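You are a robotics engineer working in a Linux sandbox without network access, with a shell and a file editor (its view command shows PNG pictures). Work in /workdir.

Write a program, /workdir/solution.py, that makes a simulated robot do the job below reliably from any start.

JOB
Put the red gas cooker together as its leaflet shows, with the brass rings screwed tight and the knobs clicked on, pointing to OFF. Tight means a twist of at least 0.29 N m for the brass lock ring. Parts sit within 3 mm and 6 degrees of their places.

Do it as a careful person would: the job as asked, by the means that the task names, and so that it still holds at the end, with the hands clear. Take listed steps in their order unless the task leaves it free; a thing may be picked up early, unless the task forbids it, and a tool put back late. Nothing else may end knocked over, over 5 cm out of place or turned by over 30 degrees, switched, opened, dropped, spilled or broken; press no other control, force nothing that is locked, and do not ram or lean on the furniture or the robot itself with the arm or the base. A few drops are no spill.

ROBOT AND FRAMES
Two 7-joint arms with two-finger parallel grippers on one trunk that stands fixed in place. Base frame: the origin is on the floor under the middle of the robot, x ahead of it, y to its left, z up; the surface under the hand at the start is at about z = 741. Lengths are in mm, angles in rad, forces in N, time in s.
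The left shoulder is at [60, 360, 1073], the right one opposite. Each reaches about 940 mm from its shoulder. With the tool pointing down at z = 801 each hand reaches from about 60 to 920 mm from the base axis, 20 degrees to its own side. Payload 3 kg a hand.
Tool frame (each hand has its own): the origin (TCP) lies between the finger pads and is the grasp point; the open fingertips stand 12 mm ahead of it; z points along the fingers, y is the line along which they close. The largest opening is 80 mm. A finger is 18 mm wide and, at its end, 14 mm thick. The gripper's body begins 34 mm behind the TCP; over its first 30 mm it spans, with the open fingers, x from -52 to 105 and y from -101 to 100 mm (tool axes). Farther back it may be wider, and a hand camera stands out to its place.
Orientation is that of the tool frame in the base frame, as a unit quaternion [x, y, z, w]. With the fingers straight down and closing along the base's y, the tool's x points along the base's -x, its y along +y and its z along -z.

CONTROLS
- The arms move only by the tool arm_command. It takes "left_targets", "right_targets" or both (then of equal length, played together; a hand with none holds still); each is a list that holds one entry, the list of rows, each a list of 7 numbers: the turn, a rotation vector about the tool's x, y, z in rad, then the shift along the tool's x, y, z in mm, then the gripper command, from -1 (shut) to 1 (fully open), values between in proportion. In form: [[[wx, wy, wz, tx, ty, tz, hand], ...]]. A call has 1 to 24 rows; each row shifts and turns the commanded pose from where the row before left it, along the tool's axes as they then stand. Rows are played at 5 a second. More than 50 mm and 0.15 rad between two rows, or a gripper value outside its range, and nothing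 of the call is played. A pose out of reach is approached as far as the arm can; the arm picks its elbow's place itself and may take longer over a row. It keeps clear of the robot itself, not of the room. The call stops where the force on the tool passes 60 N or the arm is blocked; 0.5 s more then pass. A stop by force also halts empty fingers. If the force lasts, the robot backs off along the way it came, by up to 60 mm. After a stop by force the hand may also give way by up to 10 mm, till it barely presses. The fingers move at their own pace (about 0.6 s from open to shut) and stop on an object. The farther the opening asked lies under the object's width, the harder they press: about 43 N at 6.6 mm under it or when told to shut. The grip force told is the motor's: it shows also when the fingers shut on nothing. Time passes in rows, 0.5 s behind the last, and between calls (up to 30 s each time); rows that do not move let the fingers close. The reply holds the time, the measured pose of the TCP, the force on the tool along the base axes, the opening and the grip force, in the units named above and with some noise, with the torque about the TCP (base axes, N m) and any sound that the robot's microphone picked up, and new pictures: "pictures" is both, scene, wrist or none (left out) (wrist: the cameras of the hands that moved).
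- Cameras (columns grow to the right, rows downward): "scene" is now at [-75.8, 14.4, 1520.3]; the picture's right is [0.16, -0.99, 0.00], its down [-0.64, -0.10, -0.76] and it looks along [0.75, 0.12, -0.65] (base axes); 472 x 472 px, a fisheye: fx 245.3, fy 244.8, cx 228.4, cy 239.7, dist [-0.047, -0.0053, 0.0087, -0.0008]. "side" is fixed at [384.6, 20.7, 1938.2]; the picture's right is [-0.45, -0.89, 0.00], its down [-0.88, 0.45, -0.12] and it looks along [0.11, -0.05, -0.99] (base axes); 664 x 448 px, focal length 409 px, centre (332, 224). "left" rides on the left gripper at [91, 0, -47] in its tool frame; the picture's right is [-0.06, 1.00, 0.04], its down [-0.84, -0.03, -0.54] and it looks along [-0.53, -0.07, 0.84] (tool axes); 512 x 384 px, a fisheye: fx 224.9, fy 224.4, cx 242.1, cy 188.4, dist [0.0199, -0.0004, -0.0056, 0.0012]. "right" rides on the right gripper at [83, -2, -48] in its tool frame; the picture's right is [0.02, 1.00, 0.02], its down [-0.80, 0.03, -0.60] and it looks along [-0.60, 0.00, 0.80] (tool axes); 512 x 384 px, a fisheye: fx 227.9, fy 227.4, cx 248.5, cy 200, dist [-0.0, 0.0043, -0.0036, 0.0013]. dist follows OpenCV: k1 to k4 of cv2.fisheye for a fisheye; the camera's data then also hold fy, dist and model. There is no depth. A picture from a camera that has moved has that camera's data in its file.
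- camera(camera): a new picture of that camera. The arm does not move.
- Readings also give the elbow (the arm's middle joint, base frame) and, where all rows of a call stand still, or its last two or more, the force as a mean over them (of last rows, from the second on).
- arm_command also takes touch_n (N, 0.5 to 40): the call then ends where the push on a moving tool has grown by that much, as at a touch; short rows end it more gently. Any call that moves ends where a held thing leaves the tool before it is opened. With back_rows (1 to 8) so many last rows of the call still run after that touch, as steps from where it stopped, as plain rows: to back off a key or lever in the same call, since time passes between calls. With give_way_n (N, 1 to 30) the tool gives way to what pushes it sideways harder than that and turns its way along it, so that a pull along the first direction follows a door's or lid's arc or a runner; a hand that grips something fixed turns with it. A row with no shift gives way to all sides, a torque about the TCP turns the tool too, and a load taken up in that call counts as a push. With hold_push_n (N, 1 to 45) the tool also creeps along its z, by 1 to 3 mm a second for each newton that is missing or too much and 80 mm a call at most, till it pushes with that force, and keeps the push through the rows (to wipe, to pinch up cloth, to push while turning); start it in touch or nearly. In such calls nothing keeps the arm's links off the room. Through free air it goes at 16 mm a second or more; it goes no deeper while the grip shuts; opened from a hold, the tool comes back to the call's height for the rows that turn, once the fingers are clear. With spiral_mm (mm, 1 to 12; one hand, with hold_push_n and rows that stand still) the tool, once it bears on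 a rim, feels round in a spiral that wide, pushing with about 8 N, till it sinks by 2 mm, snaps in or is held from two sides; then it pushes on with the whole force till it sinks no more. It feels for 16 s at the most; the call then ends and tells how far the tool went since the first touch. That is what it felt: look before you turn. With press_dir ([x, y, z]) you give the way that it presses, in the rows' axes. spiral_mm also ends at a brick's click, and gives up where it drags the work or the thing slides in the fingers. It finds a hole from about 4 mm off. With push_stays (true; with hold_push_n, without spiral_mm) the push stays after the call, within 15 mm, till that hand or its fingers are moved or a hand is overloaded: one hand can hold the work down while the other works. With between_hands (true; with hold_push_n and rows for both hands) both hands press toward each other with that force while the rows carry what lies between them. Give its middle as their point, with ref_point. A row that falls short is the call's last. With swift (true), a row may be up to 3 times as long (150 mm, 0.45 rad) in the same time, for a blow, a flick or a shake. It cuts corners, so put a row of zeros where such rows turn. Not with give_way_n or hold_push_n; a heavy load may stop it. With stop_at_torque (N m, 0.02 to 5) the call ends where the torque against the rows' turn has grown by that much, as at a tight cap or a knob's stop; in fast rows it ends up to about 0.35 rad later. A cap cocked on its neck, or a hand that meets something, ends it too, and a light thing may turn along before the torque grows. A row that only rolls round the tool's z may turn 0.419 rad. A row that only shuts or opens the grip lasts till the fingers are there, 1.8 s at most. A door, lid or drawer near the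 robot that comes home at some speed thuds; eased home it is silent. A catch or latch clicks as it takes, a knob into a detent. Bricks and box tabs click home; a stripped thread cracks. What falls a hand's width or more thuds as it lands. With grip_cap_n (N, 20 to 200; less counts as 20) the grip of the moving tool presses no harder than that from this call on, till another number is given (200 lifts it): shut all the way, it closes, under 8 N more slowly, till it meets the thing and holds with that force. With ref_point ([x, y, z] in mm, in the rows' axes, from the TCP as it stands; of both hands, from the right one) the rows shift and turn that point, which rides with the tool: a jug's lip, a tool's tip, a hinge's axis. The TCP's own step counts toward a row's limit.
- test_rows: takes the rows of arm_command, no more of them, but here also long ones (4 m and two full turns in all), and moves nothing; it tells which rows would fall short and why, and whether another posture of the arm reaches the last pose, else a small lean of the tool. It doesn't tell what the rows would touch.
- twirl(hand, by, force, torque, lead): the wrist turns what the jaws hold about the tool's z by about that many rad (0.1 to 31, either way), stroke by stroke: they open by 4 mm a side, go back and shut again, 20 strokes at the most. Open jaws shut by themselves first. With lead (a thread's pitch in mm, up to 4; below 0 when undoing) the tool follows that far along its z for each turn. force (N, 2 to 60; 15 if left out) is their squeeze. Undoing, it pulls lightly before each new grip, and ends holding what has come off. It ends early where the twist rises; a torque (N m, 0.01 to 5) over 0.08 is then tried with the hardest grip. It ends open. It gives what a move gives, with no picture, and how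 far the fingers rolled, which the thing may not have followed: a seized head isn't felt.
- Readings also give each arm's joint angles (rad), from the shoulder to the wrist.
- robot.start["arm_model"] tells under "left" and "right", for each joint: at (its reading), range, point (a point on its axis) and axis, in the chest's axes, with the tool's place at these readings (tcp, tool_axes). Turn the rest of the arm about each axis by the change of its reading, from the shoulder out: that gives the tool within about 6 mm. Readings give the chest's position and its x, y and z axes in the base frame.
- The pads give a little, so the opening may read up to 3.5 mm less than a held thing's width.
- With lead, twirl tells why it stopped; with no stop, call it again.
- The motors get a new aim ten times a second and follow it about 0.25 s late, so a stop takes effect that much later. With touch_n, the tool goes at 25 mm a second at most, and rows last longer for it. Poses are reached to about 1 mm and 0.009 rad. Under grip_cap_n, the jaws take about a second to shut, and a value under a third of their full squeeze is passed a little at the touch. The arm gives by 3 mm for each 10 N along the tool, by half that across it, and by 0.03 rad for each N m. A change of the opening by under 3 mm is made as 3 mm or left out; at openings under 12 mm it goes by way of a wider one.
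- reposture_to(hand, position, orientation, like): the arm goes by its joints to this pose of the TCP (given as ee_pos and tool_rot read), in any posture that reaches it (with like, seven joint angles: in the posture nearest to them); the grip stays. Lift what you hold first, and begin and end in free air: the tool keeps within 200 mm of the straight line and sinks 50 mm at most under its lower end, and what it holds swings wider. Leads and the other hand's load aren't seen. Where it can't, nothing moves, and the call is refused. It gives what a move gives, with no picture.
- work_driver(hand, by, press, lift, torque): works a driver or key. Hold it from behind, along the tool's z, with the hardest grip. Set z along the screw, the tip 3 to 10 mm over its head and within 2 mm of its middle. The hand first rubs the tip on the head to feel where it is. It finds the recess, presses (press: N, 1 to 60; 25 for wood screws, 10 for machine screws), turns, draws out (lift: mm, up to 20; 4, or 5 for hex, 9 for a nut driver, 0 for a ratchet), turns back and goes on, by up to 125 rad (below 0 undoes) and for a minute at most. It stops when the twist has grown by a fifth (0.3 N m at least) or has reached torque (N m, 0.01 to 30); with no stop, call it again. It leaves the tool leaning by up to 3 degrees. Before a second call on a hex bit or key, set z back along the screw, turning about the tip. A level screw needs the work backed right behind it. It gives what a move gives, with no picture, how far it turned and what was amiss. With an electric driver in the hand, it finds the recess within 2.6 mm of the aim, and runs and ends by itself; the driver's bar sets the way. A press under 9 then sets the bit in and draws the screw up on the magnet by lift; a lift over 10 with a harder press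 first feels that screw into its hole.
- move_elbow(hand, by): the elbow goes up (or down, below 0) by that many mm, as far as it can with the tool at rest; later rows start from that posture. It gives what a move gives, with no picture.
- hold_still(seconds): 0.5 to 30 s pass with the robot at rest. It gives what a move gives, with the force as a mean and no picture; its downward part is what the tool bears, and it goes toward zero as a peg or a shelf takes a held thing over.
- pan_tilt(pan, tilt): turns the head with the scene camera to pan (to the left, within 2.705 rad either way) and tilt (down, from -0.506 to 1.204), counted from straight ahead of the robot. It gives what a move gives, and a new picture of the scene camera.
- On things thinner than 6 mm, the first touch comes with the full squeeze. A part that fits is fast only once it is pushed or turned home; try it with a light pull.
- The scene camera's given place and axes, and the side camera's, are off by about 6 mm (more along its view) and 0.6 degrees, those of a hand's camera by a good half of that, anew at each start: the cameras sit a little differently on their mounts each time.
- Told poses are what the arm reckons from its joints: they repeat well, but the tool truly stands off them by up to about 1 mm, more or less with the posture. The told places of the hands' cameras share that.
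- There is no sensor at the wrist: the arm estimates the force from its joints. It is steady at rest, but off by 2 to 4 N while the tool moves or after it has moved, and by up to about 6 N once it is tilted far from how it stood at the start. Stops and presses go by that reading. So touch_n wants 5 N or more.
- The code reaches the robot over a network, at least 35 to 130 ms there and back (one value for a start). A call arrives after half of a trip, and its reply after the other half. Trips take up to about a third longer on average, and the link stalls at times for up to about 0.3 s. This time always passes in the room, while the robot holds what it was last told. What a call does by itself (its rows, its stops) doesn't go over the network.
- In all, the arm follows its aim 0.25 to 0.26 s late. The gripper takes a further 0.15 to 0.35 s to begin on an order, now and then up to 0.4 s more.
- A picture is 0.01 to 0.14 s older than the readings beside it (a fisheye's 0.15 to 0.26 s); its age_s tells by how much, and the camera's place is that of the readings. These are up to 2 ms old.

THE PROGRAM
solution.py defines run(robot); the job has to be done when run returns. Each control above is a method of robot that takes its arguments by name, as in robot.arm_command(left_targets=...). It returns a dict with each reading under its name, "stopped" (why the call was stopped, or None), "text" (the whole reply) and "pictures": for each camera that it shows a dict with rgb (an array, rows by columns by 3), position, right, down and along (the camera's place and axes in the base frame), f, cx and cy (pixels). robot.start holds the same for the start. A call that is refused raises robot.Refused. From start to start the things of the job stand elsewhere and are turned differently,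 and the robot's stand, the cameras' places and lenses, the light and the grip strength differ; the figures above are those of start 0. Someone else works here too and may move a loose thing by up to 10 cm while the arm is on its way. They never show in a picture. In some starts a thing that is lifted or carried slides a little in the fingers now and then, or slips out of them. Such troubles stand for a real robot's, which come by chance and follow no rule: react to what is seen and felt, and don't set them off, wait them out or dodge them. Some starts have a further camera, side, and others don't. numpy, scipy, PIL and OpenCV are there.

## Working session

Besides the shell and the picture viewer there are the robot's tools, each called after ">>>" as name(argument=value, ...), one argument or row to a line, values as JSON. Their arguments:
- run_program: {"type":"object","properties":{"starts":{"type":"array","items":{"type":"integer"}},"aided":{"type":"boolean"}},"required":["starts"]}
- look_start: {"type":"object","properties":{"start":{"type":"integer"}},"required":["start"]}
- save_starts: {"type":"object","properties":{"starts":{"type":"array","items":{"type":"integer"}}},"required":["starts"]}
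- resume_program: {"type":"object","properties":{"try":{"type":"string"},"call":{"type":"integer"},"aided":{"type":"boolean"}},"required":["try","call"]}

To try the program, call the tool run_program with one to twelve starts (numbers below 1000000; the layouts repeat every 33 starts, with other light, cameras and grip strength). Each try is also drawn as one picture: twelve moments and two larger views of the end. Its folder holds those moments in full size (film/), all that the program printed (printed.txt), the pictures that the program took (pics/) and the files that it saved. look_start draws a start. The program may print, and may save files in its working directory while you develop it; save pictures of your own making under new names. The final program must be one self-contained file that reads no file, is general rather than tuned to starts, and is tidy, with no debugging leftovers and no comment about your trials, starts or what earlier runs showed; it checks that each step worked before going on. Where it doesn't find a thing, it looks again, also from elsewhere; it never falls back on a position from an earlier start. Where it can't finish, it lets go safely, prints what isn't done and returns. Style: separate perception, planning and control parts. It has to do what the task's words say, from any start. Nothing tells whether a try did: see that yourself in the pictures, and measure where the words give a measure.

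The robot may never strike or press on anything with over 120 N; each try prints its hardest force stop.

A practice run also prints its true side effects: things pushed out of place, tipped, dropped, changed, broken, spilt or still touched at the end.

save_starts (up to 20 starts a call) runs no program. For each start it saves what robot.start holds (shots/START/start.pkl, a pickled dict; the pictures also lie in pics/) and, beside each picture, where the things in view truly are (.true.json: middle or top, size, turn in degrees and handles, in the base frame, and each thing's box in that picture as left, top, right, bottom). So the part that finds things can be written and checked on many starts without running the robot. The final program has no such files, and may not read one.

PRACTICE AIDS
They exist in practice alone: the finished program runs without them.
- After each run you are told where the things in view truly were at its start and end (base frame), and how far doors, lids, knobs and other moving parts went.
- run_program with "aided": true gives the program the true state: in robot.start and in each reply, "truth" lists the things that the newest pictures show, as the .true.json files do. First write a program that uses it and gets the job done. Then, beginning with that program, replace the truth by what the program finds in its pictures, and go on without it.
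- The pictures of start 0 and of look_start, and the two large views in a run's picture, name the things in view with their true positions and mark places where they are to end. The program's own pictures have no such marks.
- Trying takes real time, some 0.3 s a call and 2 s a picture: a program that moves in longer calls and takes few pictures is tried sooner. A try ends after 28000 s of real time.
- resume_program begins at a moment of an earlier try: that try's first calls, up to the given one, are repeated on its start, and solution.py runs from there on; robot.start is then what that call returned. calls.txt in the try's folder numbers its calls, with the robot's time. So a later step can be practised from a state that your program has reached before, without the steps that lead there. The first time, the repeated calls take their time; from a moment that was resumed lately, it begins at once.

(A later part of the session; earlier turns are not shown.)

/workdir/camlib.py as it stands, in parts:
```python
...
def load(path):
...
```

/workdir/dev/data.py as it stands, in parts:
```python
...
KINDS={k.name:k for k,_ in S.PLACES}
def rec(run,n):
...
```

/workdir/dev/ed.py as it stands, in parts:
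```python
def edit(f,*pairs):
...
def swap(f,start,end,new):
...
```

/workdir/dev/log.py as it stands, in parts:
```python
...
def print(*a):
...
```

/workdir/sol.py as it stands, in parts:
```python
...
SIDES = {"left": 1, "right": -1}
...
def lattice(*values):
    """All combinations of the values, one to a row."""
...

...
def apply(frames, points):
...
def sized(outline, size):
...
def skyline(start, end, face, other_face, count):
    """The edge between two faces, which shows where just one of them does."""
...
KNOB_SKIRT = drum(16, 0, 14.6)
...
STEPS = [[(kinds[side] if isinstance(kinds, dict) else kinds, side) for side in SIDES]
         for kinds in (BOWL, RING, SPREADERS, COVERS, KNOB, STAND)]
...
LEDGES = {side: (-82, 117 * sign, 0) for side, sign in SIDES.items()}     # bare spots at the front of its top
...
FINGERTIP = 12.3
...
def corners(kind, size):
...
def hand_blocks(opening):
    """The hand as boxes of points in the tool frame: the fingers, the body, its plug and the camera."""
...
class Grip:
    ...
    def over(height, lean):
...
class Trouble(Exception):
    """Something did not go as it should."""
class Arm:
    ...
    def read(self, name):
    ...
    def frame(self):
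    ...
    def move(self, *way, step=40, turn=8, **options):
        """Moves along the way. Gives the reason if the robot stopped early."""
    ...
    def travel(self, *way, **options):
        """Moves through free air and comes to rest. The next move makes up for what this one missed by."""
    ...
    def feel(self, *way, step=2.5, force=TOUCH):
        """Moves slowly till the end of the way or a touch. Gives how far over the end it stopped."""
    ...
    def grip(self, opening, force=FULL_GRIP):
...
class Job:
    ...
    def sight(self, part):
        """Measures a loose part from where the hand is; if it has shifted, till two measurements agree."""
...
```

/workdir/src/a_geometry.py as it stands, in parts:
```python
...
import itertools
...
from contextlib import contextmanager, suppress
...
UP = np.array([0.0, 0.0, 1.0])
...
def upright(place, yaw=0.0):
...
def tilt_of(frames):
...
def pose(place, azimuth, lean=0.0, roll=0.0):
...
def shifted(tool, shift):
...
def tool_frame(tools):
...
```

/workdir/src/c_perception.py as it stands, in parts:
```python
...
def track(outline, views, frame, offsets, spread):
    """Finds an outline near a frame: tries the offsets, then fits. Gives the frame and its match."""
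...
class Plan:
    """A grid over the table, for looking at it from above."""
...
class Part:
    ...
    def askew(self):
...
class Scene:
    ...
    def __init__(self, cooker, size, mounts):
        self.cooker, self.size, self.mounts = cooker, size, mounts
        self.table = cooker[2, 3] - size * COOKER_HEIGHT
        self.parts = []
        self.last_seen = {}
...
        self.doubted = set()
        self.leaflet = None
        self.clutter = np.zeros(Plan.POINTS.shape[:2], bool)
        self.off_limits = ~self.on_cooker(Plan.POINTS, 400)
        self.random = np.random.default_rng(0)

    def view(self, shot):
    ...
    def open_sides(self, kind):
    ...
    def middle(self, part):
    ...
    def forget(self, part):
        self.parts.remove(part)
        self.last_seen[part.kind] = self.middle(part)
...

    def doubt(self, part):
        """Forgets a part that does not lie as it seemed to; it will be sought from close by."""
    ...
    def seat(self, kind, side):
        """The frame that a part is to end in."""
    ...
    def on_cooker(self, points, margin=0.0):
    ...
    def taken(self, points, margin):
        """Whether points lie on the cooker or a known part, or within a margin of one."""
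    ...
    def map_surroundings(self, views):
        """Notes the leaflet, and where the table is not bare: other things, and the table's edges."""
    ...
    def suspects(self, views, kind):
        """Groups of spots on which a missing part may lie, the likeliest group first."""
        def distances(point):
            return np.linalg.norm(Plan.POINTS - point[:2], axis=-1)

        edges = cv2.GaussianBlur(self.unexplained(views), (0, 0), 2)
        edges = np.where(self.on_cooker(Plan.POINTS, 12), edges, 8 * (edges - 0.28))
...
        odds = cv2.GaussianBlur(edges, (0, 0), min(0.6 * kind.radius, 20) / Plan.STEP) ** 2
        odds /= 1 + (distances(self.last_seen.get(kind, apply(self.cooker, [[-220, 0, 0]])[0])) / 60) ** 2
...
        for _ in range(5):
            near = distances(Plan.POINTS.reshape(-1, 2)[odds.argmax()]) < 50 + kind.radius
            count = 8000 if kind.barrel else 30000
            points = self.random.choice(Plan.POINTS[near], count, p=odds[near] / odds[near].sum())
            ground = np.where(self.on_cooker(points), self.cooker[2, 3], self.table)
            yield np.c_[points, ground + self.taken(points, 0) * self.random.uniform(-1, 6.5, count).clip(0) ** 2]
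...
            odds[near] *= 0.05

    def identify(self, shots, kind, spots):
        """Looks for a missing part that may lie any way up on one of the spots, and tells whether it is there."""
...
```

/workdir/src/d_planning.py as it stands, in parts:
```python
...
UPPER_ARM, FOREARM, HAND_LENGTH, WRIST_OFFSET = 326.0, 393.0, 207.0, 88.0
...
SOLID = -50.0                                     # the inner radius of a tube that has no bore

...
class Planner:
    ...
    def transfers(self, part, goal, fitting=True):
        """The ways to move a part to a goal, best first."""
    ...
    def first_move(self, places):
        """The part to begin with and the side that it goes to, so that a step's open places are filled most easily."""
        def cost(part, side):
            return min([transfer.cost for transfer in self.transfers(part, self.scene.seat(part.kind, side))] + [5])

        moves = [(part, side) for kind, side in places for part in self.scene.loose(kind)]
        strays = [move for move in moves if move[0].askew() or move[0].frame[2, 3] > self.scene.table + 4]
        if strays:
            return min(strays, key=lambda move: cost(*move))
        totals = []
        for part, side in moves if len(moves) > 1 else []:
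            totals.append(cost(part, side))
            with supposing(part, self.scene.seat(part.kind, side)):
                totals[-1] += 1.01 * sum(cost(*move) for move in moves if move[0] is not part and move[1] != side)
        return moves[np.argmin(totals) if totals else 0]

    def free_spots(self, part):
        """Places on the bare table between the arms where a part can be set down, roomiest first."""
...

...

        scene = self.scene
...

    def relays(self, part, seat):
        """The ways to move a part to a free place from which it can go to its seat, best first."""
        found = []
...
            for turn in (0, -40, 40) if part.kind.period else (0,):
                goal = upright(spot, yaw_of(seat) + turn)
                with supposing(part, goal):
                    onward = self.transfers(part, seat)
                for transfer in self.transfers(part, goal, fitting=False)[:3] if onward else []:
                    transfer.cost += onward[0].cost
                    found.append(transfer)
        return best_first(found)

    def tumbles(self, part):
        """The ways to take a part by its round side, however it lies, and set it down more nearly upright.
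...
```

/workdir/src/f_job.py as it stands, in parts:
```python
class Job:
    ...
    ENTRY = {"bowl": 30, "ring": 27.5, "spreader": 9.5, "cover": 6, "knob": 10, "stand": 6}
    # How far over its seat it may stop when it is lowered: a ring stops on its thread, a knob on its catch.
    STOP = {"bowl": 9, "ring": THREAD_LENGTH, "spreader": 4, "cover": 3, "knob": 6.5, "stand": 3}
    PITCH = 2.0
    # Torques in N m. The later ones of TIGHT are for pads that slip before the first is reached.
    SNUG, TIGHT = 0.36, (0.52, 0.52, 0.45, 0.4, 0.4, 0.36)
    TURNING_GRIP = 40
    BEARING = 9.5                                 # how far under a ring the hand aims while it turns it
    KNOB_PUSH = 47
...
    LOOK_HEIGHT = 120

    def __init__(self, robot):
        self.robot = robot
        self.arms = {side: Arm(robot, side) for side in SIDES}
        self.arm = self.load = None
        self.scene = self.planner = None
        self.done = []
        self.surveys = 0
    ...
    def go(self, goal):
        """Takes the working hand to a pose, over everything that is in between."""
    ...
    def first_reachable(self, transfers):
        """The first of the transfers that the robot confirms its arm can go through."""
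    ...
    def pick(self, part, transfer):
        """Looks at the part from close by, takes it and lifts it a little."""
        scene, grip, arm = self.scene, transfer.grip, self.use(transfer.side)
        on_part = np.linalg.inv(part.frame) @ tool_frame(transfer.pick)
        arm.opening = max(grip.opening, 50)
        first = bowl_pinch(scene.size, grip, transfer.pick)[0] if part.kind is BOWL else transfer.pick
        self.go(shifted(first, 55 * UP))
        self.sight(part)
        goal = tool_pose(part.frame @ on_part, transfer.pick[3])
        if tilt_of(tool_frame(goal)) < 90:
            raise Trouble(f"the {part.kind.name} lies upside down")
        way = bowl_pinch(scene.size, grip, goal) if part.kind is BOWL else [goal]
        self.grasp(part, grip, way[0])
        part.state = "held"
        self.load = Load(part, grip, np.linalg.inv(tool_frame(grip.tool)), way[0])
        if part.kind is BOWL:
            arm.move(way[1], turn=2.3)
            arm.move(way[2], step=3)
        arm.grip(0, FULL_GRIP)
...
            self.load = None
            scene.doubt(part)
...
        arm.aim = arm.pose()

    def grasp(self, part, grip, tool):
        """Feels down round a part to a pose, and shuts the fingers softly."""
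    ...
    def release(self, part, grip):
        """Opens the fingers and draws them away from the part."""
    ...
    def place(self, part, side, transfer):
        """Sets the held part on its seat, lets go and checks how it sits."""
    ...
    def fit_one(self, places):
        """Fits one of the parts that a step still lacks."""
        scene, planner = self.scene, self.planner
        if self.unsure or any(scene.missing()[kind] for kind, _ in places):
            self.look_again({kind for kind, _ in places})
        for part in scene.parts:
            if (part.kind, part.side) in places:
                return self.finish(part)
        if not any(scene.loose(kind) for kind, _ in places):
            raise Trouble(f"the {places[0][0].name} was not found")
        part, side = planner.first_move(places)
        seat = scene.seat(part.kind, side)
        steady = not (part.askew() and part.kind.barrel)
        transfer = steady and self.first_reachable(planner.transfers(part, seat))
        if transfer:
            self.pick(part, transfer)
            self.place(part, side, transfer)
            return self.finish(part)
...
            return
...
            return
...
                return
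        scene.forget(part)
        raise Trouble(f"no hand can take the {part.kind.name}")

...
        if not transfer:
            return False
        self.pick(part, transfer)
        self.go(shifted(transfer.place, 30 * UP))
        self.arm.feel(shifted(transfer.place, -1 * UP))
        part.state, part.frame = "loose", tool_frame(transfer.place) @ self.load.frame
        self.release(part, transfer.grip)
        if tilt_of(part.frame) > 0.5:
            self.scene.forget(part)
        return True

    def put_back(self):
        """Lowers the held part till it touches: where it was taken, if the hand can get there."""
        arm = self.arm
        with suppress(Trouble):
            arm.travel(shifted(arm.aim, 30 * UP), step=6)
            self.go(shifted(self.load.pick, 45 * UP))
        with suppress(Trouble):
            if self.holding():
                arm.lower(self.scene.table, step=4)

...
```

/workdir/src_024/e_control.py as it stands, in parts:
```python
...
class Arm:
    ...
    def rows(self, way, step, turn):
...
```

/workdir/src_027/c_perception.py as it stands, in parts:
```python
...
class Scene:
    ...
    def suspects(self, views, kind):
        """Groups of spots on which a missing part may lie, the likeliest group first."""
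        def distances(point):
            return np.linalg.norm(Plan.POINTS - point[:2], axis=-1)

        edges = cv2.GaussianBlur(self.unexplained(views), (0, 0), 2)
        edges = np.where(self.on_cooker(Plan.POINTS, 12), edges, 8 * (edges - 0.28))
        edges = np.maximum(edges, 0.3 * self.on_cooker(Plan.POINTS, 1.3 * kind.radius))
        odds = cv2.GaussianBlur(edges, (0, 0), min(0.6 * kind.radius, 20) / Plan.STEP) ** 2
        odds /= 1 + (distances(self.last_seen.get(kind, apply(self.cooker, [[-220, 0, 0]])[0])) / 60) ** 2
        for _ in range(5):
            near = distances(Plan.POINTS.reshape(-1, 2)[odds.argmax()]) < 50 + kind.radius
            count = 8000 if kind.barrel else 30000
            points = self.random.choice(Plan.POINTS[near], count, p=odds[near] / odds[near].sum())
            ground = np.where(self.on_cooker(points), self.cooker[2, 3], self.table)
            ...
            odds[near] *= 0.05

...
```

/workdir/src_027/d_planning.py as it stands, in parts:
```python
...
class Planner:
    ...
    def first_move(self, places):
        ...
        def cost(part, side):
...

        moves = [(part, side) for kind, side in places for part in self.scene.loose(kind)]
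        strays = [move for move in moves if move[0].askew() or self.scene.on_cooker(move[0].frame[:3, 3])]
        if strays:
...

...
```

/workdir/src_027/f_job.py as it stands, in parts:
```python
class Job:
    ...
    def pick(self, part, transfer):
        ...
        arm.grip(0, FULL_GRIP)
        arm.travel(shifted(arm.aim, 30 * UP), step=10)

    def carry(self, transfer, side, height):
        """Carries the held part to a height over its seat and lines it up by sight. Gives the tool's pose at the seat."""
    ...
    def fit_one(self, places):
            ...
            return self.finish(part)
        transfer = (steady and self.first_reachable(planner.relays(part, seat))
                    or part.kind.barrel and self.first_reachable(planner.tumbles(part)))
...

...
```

View /workdir/v/a.png

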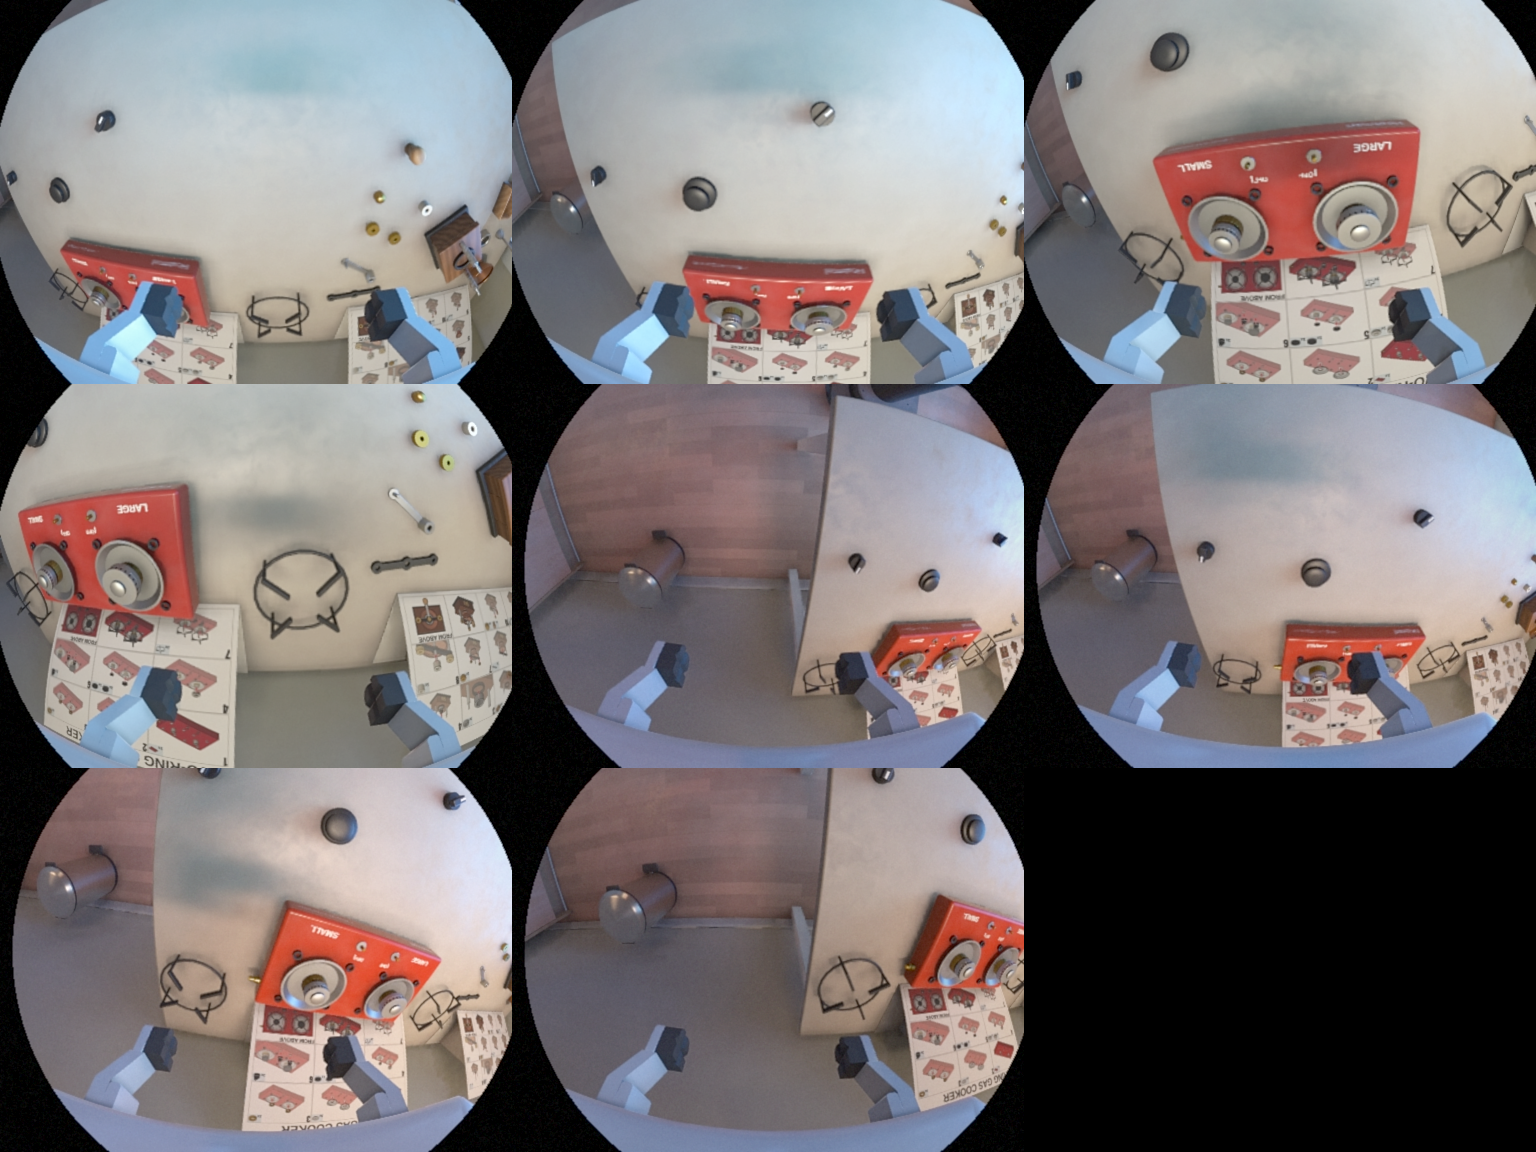

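```bash
cd /workdir && python - <<'E'
import sys; sys.path.insert(0,'dev')
from ed import *
edit('c_perception.py',
('''        edges = np.maximum(edges, 0.3 * self.on_cooker(Plan.POINTS, 1.3 * kind.radius))
''','''        edges = np.maximum(edges, 0.3 * (self.on_cooker(Plan.POINTS, 1.3 * kind.radius) | self.taken(Plan.POINTS, 5)))
'''),
('''        for _ in range(5):
            near = distances(Plan.POINTS.reshape(-1, 2)[odds.argmax()]) < 50 + kind.radius
''','''        for near in self.searched[kind]:
            odds[near] *= 0.3
        for _ in range(5):
            near = distances(Plan.POINTS.reshape(-1, 2)[odds.argmax()]) < 50 + kind.radius
'''),
('''            odds[near] *= 0.05
''','''            self.searched[kind].append(near)
            odds[near] *= 0.05
'''),
('''        self.last_seen = {}
''','''        self.last_seen = {}
        self.searched = defaultdict(list)         # for each kind, the regions in which it was sought in vain
'''),
('''        self.last_seen[part.kind] = self.middle(part)
''','''        self.last_seen[part.kind] = self.middle(part)
        self.searched[part.kind] = []
'''))
edit('a_geometry.py',('from collections import Counter','from collections import Counter, defaultdict'))
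edit('d_planning.py',
('''move[0].askew() or self.scene.on_cooker(move[0].frame[:3, 3])]''','''move[0].askew() or move[0].frame[2, 3] > self.scene.table + 4]'''),
('''    def relays(self, part, seat):
        """The ways to move a part to a free place from which it can go to its seat, best first."""
        found = []
        for spot in itertools.islice(self.free_spots(part), 4):
''','''    def in_the_way(self, part):
        """The loose parts that stand close to a part, nearest first."""
        def gap(other):
            return np.linalg.norm((scene.middle(other) - scene.middle(part))[:2]) - other.kind.radius - part.kind.radius

        scene = self.scene
        others = [other for other in scene.parts if other is not part and other.state == "loose" and not other.askew()]
        return sorted((other for other in others if gap(other) < ELBOW_ROOM), key=gap)

    def relays(self, part, seat):
        """The ways to move a part to a free place from which it can go to its seat, best first."""
        found = []
        spots = (spot for spot in self.free_spots(part) if np.linalg.norm(spot - part.frame[:3, 3]) > ELBOW_ROOM)
        for spot in itertools.islice(spots, 4):
'''),
('''SOLID = -50.0 ''','''ELBOW_ROOM = 80.0
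SOLID = -50.0 '''))
swap('f_job.py','        transfer = (steady and self.first_reachable(planner.relays(part, seat))','    def put_back','''        if steady and self.shift(part, planner.relays(part, seat)):
            return
        if part.kind.barrel and self.shift(part, planner.tumbles(part)):
            return
        for other in planner.in_the_way(part):
            if self.shift(other, planner.relays(other, scene.seat(other.kind, scene.open_sides(other.kind)[0]))):
                return
        scene.forget(part)
        raise Trouble(f"no hand can take the {part.kind.name}")

    def shift(self, part, transfers):
        """Sets a part down elsewhere, to take it anew from there. Tells whether one of the transfers was in reach."""
        transfer = self.first_reachable(transfers)
        if not transfer:
            return False
        self.pick(part, transfer)
        self.go(shifted(transfer.place, 30 * UP))
        self.arm.feel(shifted(transfer.place, -1 * UP))
        part.state, part.frame = "loose", tool_frame(transfer.place) @ self.load.frame
        self.release(part, transfer.grip)
        if tilt_of(part.frame) > 0.5:
            self.scene.forget(part)
        return True

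''')
edit('f_job.py',('''        arm.travel(shifted(arm.aim, 30 * UP), step=10)

''','''        arm.move(shifted(arm.aim, 30 * UP), step=8)
        if arm.read("ft_force")[2] < -self.TOO_HEAVY:
            arm.move(way[0], step=4)
            self.load = None
            scene.doubt(part)
            raise Trouble(f"what the fingers took for the {part.kind.name} is held fast")
        arm.aim = arm.pose()

'''),
('''    KNOB_PUSH = 47
''','''    KNOB_PUSH = 47
    TOO_HEAVY = 10
'''))
E
python dev/build.py log; python - <<'E'
import sys,re; sys.path.insert(0,'/workdir/dev')
from data import *
run='030_start109'; K=KINDS['small burner cover']
R=[rec(run,k) for k in range(52,60)]; sc=R[-1][1]; sc.last_seen[K]=np.array([610.7,-64.8,775])
V0=[sc.view(rec(run,k)[0]) for k in range(1,9)]; s0=rec(run,15)[1]; s0.map_surroundings(V0); sc.off_limits=s0.off_limits
V=[sc.view(r[0]) for r in R]
sp=list(sc.suspects(V,K)); print([s.mean(0).round() for s in sp])
print(sc.identify([rec(run,k)[0] for k in (54,58,75)],K,sp[0]), sc.parts[-1].kind.name, sc.middle(sc.parts[-1]), S.tilt_of(sc.parts[-1].frame), sc.table)
sc.map_surroundings(V); P=S.Planner(sc); p,side=P.first_move(S.STEPS[3]); print(p.kind.name)
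print(len(P.transfers(p,sc.seat(K,side))),len(P.relays(p,sc.seat(K,side))),[(t.pick.round(),t.place.round(),round(t.cost,2)) for t in P.tumbles(p)[:2]],[o.kind.name for o in P.in_the_way(p)])
# wedged between stand and leaflet
p.frame=S.upright([884,273,sc.table]); print(len(P.transfers(p,sc.seat(K,side))),len(P.tumbles(p)),[o.kind.name for o in P.in_the_way(p)])
o=P.in_the_way(p)[0]; print([(t.pick.round(),t.place.round(),round(t.cost,2)) for t in P.relays(o,sc.seat(o.kind,'left'))[:2]])
E
```

```text
[array([578., -76., 747.]), array([764., -63., 800.]), array([768.,  17., 800.]), array([697., -62., 745.]), array([776., 107., 803.])]
True small burner cover [578.06892869 -76.79716327 759.27348911] 1.8091139215819242e-05 737.3001323523115
small burner cover
60 12 [(array([ 578.,  -77.,  767., -120.,    0.,    0.]), array([ 460.,  -40.,  752., -120.,    0.,    0.]), np.float64(0.78)), (array([578., -77., 767., -30.,   0.,   0.]), array([520.,   0., 752., -30.,   0.,   0.]), np.float64(0.78))] ['large burner cover']
0 0 ['pot stand']
[(array([832., 409., 800.,  54.,  12.,  -0.]), array([400.,   6., 801.,  24.,  12.,   0.]), np.float64(0.09)), (array([832., 409., 800.,  54.,  12.,  -0.]), array([408.,   8., 801.,  14.,  12.,   0.]), np.float64(0.09))]
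```

```bash
cd /workdir && python - <<'E'
import sys; sys.path.insert(0,'dev')
from ed import *
edit('f_job.py',('''held fast")
        arm.aim = arm.pose()
''','''held fast")
'''))
E
python dev/build.py log drops; awk 'length>120{print FILENAME": "FNR": "$0}' src/*.py; cat dev/drops.py
```

```text
src/b_shapes.py: 121:     side = skyline([kind.radius, 0, 0], [kind.radius, 0, kind.barrel], [1, 0.213, 0], [1, -0.213, 0], int(kind.barrel / 2))
src/c_perception.py: 312:         frame, _ = track(sized(KNOB_SKIRT, size), views, frame, lattice(shifts, shifts, *[[0]] * 4), spread[:5] + [0.01])
src/c_perception.py: 451:             taken |= np.linalg.norm(points[..., :2] - self.middle(part)[:2], axis=-1) < self.size * part.kind.radius + margin
src/d_planning.py: 104:     return [Grip(pose([0, 0, over(height, lean)], 0, lean), width, min(width + 15, 80), (abs(lean - 22) + 3 * height) / 100)
src/d_planning.py: 146:             gaps = np.minimum(gaps, np.maximum(np.maximum(radius - outer, inner - radius), points[..., 2] - foot[2] - height))
src/d_planning.py: 208:     return sorted((transfer for transfer in transfers if np.isfinite(transfer.cost)), key=lambda transfer: transfer.cost)
src/d_planning.py: 299:         worth = np.where(room > 8, np.minimum(room, 45) - 0.08 * np.linalg.norm(spots[:, :2] - [520, 0], axis=1), -np.inf)
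src/d_planning.py: 384:                     cost = costs[first:first + count + 1].max() + 15 / count + abs(tools[first, 3] - azimuths[side]) / 1500
src/d_planning.py: 402:             body = np.concatenate(hand_blocks(load.grip.width) + [apply(load.frame, corners(load.part.kind, scene.size))])
src/d_planning.py: 457:     poses = {side: pose(apply(cooker, [np.add(LEDGES[side], [11, 0, FINGERTIP])])[0], 150 * sign) for side, sign in SIDES.items()}
src/e_control.py: 49:         return {self.side + "_targets": [np.c_[turns, steps[:, :3, 3], np.full(len(steps), self.opening / 40 - 1)].tolist()]}
src/f_job.py: 191:         """Carries the held part to a height over its seat and lines it up by sight. Gives the tool's pose at the seat."""
import random
_R = random.Random(); _D = {"n": Counter(), "fail": Counter()}
P_DROP, P_MISS, MAXN, LATE = 0.7, 0.0, 2, 0.7
_go = Job.go
def _go2(self, goal):
    load = self.load
    if load and self.scene.on_cooker(goal) and _D["n"][load.part.kind.family] < MAXN and _R.random() < P_DROP:
        arm = self.arm; _D["n"][load.part.kind.family] += 1
        poses = between([arm.aim, *self.planner.way_over(arm.side, arm.aim, goal, load), goal], 40, 8)
        first = int(np.argmax(self.scene.on_cooker(poses, 20)))
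        i = _R.randrange(max(first - 3, 1) if _R.random() < LATE else 1, max(len(poses) - 3, first + 1, 2)); poses = poses[:i + 5]
        rows = list(arm.targets(poses).values())[0][0]
        for r in rows[i:]: r[6] = min(load.grip.width + (30 if load.part.kind is BOWL else 14), 80) / 40 - 1
        for part in ([rows[:-12], rows[-12:]] if len(rows) > 24 else [rows]):
            arm.reply = self.robot.arm_command(**{arm.side + "_targets": [part]})
        arm.aim = arm.wound_pose(); arm.opening = (rows[-1][6] + 1) * 40; arm.move(shifted(arm.aim, 25 * UP), step=4); arm.grip(0)
        print("DROP", load.part.kind.name, _f(arm.aim))
        raise Trouble("dropped " + load.part.kind.name)
    return _go(self, goal)
Job.go = _go2
_carry = Job.carry
def _carry2(self, *a):
    goal = _carry(self, *a)
    if _R.random() < P_MISS:
        a = _R.random() * 6.28; d = 2.6 * np.array([np.cos(a), np.sin(a), 0]); print("  OFFSET", _f(d)); goal = shifted(goal, d)
    return goal
Job.carry = _carry2
_fit = Job.fit_one
def _fit2(self, places):
    try: return _fit(self, places)
    except Trouble as t:
        if "not found" in str(t) or "no hand" in str(t):
            _D["fail"][places[0][0].family] += 1
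            if _D["fail"][places[0][0].family] >= 2:
                print("SKIP", places[0][0].name); self.done += places
        raise
Job.fit_one = _fit2
_wrap(Job, "__init__", lambda s, *a: _R.seed(float(sum(s.robot.start["left_ee_pos"])) + float(np.mean(s.robot.start["pictures"]["left"]["rgb"]))))
```

```bash
cd /workdir && python - <<'E'
import sys; sys.path.insert(0,'dev')
from ed import *
edit('b_shapes.py',('''    side = skyline([kind.radius, 0, 0], [kind.radius, 0, kind.barrel], [1, 0.213, 0], [1, -0.213, 0], int(kind.barrel / 2))
''','''    faces = [1, 0.213, 0], [1, -0.213, 0]
    side = skyline([kind.radius, 0, 0], [kind.radius, 0, kind.barrel], *faces, int(kind.barrel / 2))
'''))
edit('c_perception.py',('''        frame, _ = track(sized(KNOB_SKIRT, size), views, frame, lattice(shifts, shifts, *[[0]] * 4), spread[:5] + [0.01])
''','''        offsets = lattice(shifts, shifts, *[[0]] * 4)
        frame, _ = track(sized(KNOB_SKIRT, size), views, frame, offsets, spread[:5] + [0.01])
'''),
('''            taken |= np.linalg.norm(points[..., :2] - self.middle(part)[:2], axis=-1) < self.size * part.kind.radius + margin
''','''            distances = np.linalg.norm(points[..., :2] - self.middle(part)[:2], axis=-1)
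            taken |= distances < self.size * part.kind.radius + margin
'''))
edit('d_planning.py',('''    return [Grip(pose([0, 0, over(height, lean)], 0, lean), width, min(width + 15, 80), (abs(lean - 22) + 3 * height) / 100)
            for height in heights for lean in (0, 12, 22, 30, 38)]''','''    return [Grip(pose([0, 0, over(height, lean)], 0, lean), width, min(width + 15, 80),
                 (abs(lean - 22) + 3 * height) / 100) for height in heights for lean in (0, 12, 22, 30, 38)]'''),
('''            gaps = np.minimum(gaps, np.maximum(np.maximum(radius - outer, inner - radius), points[..., 2] - foot[2] - height))
''','''            sideways = np.maximum(radius - outer, inner - radius)
            gaps = np.minimum(gaps, np.maximum(sideways, points[..., 2] - foot[2] - height))
'''),
('''    return sorted((transfer for transfer in transfers if np.isfinite(transfer.cost)), key=lambda transfer: transfer.cost)
''','''    possible = [transfer for transfer in transfers if np.isfinite(transfer.cost)]
    return sorted(possible, key=lambda transfer: transfer.cost)
'''),
('''        worth = np.where(room > 8, np.minimum(room, 45) - 0.08 * np.linalg.norm(spots[:, :2] - [520, 0], axis=1), -np.inf)
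''','''        remoteness = np.linalg.norm(spots[:, :2] - [520, 0], axis=1)
        worth = np.where(room > 8, np.minimum(room, 45) - 0.08 * remoteness, -np.inf)
'''),
('''                    cost = costs[first:first + count + 1].max() + 15 / count + abs(tools[first, 3] - azimuths[side]) / 1500
''','''                    cost = costs[first:first + count + 1].max() + 15 / count
                    cost += abs(tools[first, 3] - azimuths[side]) / 1500
'''),
('''            body = np.concatenate(hand_blocks(load.grip.width) + [apply(load.frame, corners(load.part.kind, scene.size))])
''','''            held = apply(load.frame, corners(load.part.kind, scene.size))
            body = np.concatenate(hand_blocks(load.grip.width) + [held])
'''),
('''    poses = {side: pose(apply(cooker, [np.add(LEDGES[side], [11, 0, FINGERTIP])])[0], 150 * sign) for side, sign in SIDES.items()}
''','''    poses = {side: pose(apply(cooker, [np.add(LEDGES[side], [11, 0, FINGERTIP])])[0], 150 * sign)
             for side, sign in SIDES.items()}
'''))
edit('e_control.py',('''        return {self.side + "_targets": [np.c_[turns, steps[:, :3, 3], np.full(len(steps), self.opening / 40 - 1)].tolist()]}
''','''        rows = np.c_[turns, steps[:, :3, 3], np.full(len(steps), self.opening / 40 - 1)]
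        return {self.side + "_targets": [rows.tolist()]}
'''))
edit('f_job.py',('''"""Carries the held part to a height over its seat and lines it up by sight. Gives the tool's pose at the seat."""''','''"""Carries the held part to a height over its seat and lines it up by sight. Gives the pose that seats it."""'''))
E
python dev/build.py log drops; python -c "import sol"; awk 'length>120' sol.py | wc -l; rm -rf runs/01* runs/02[0-4]_*; df -h /workdir | tail -1
```

```text
0
/dev/vda        252G  6.5G   75G   8% /
```

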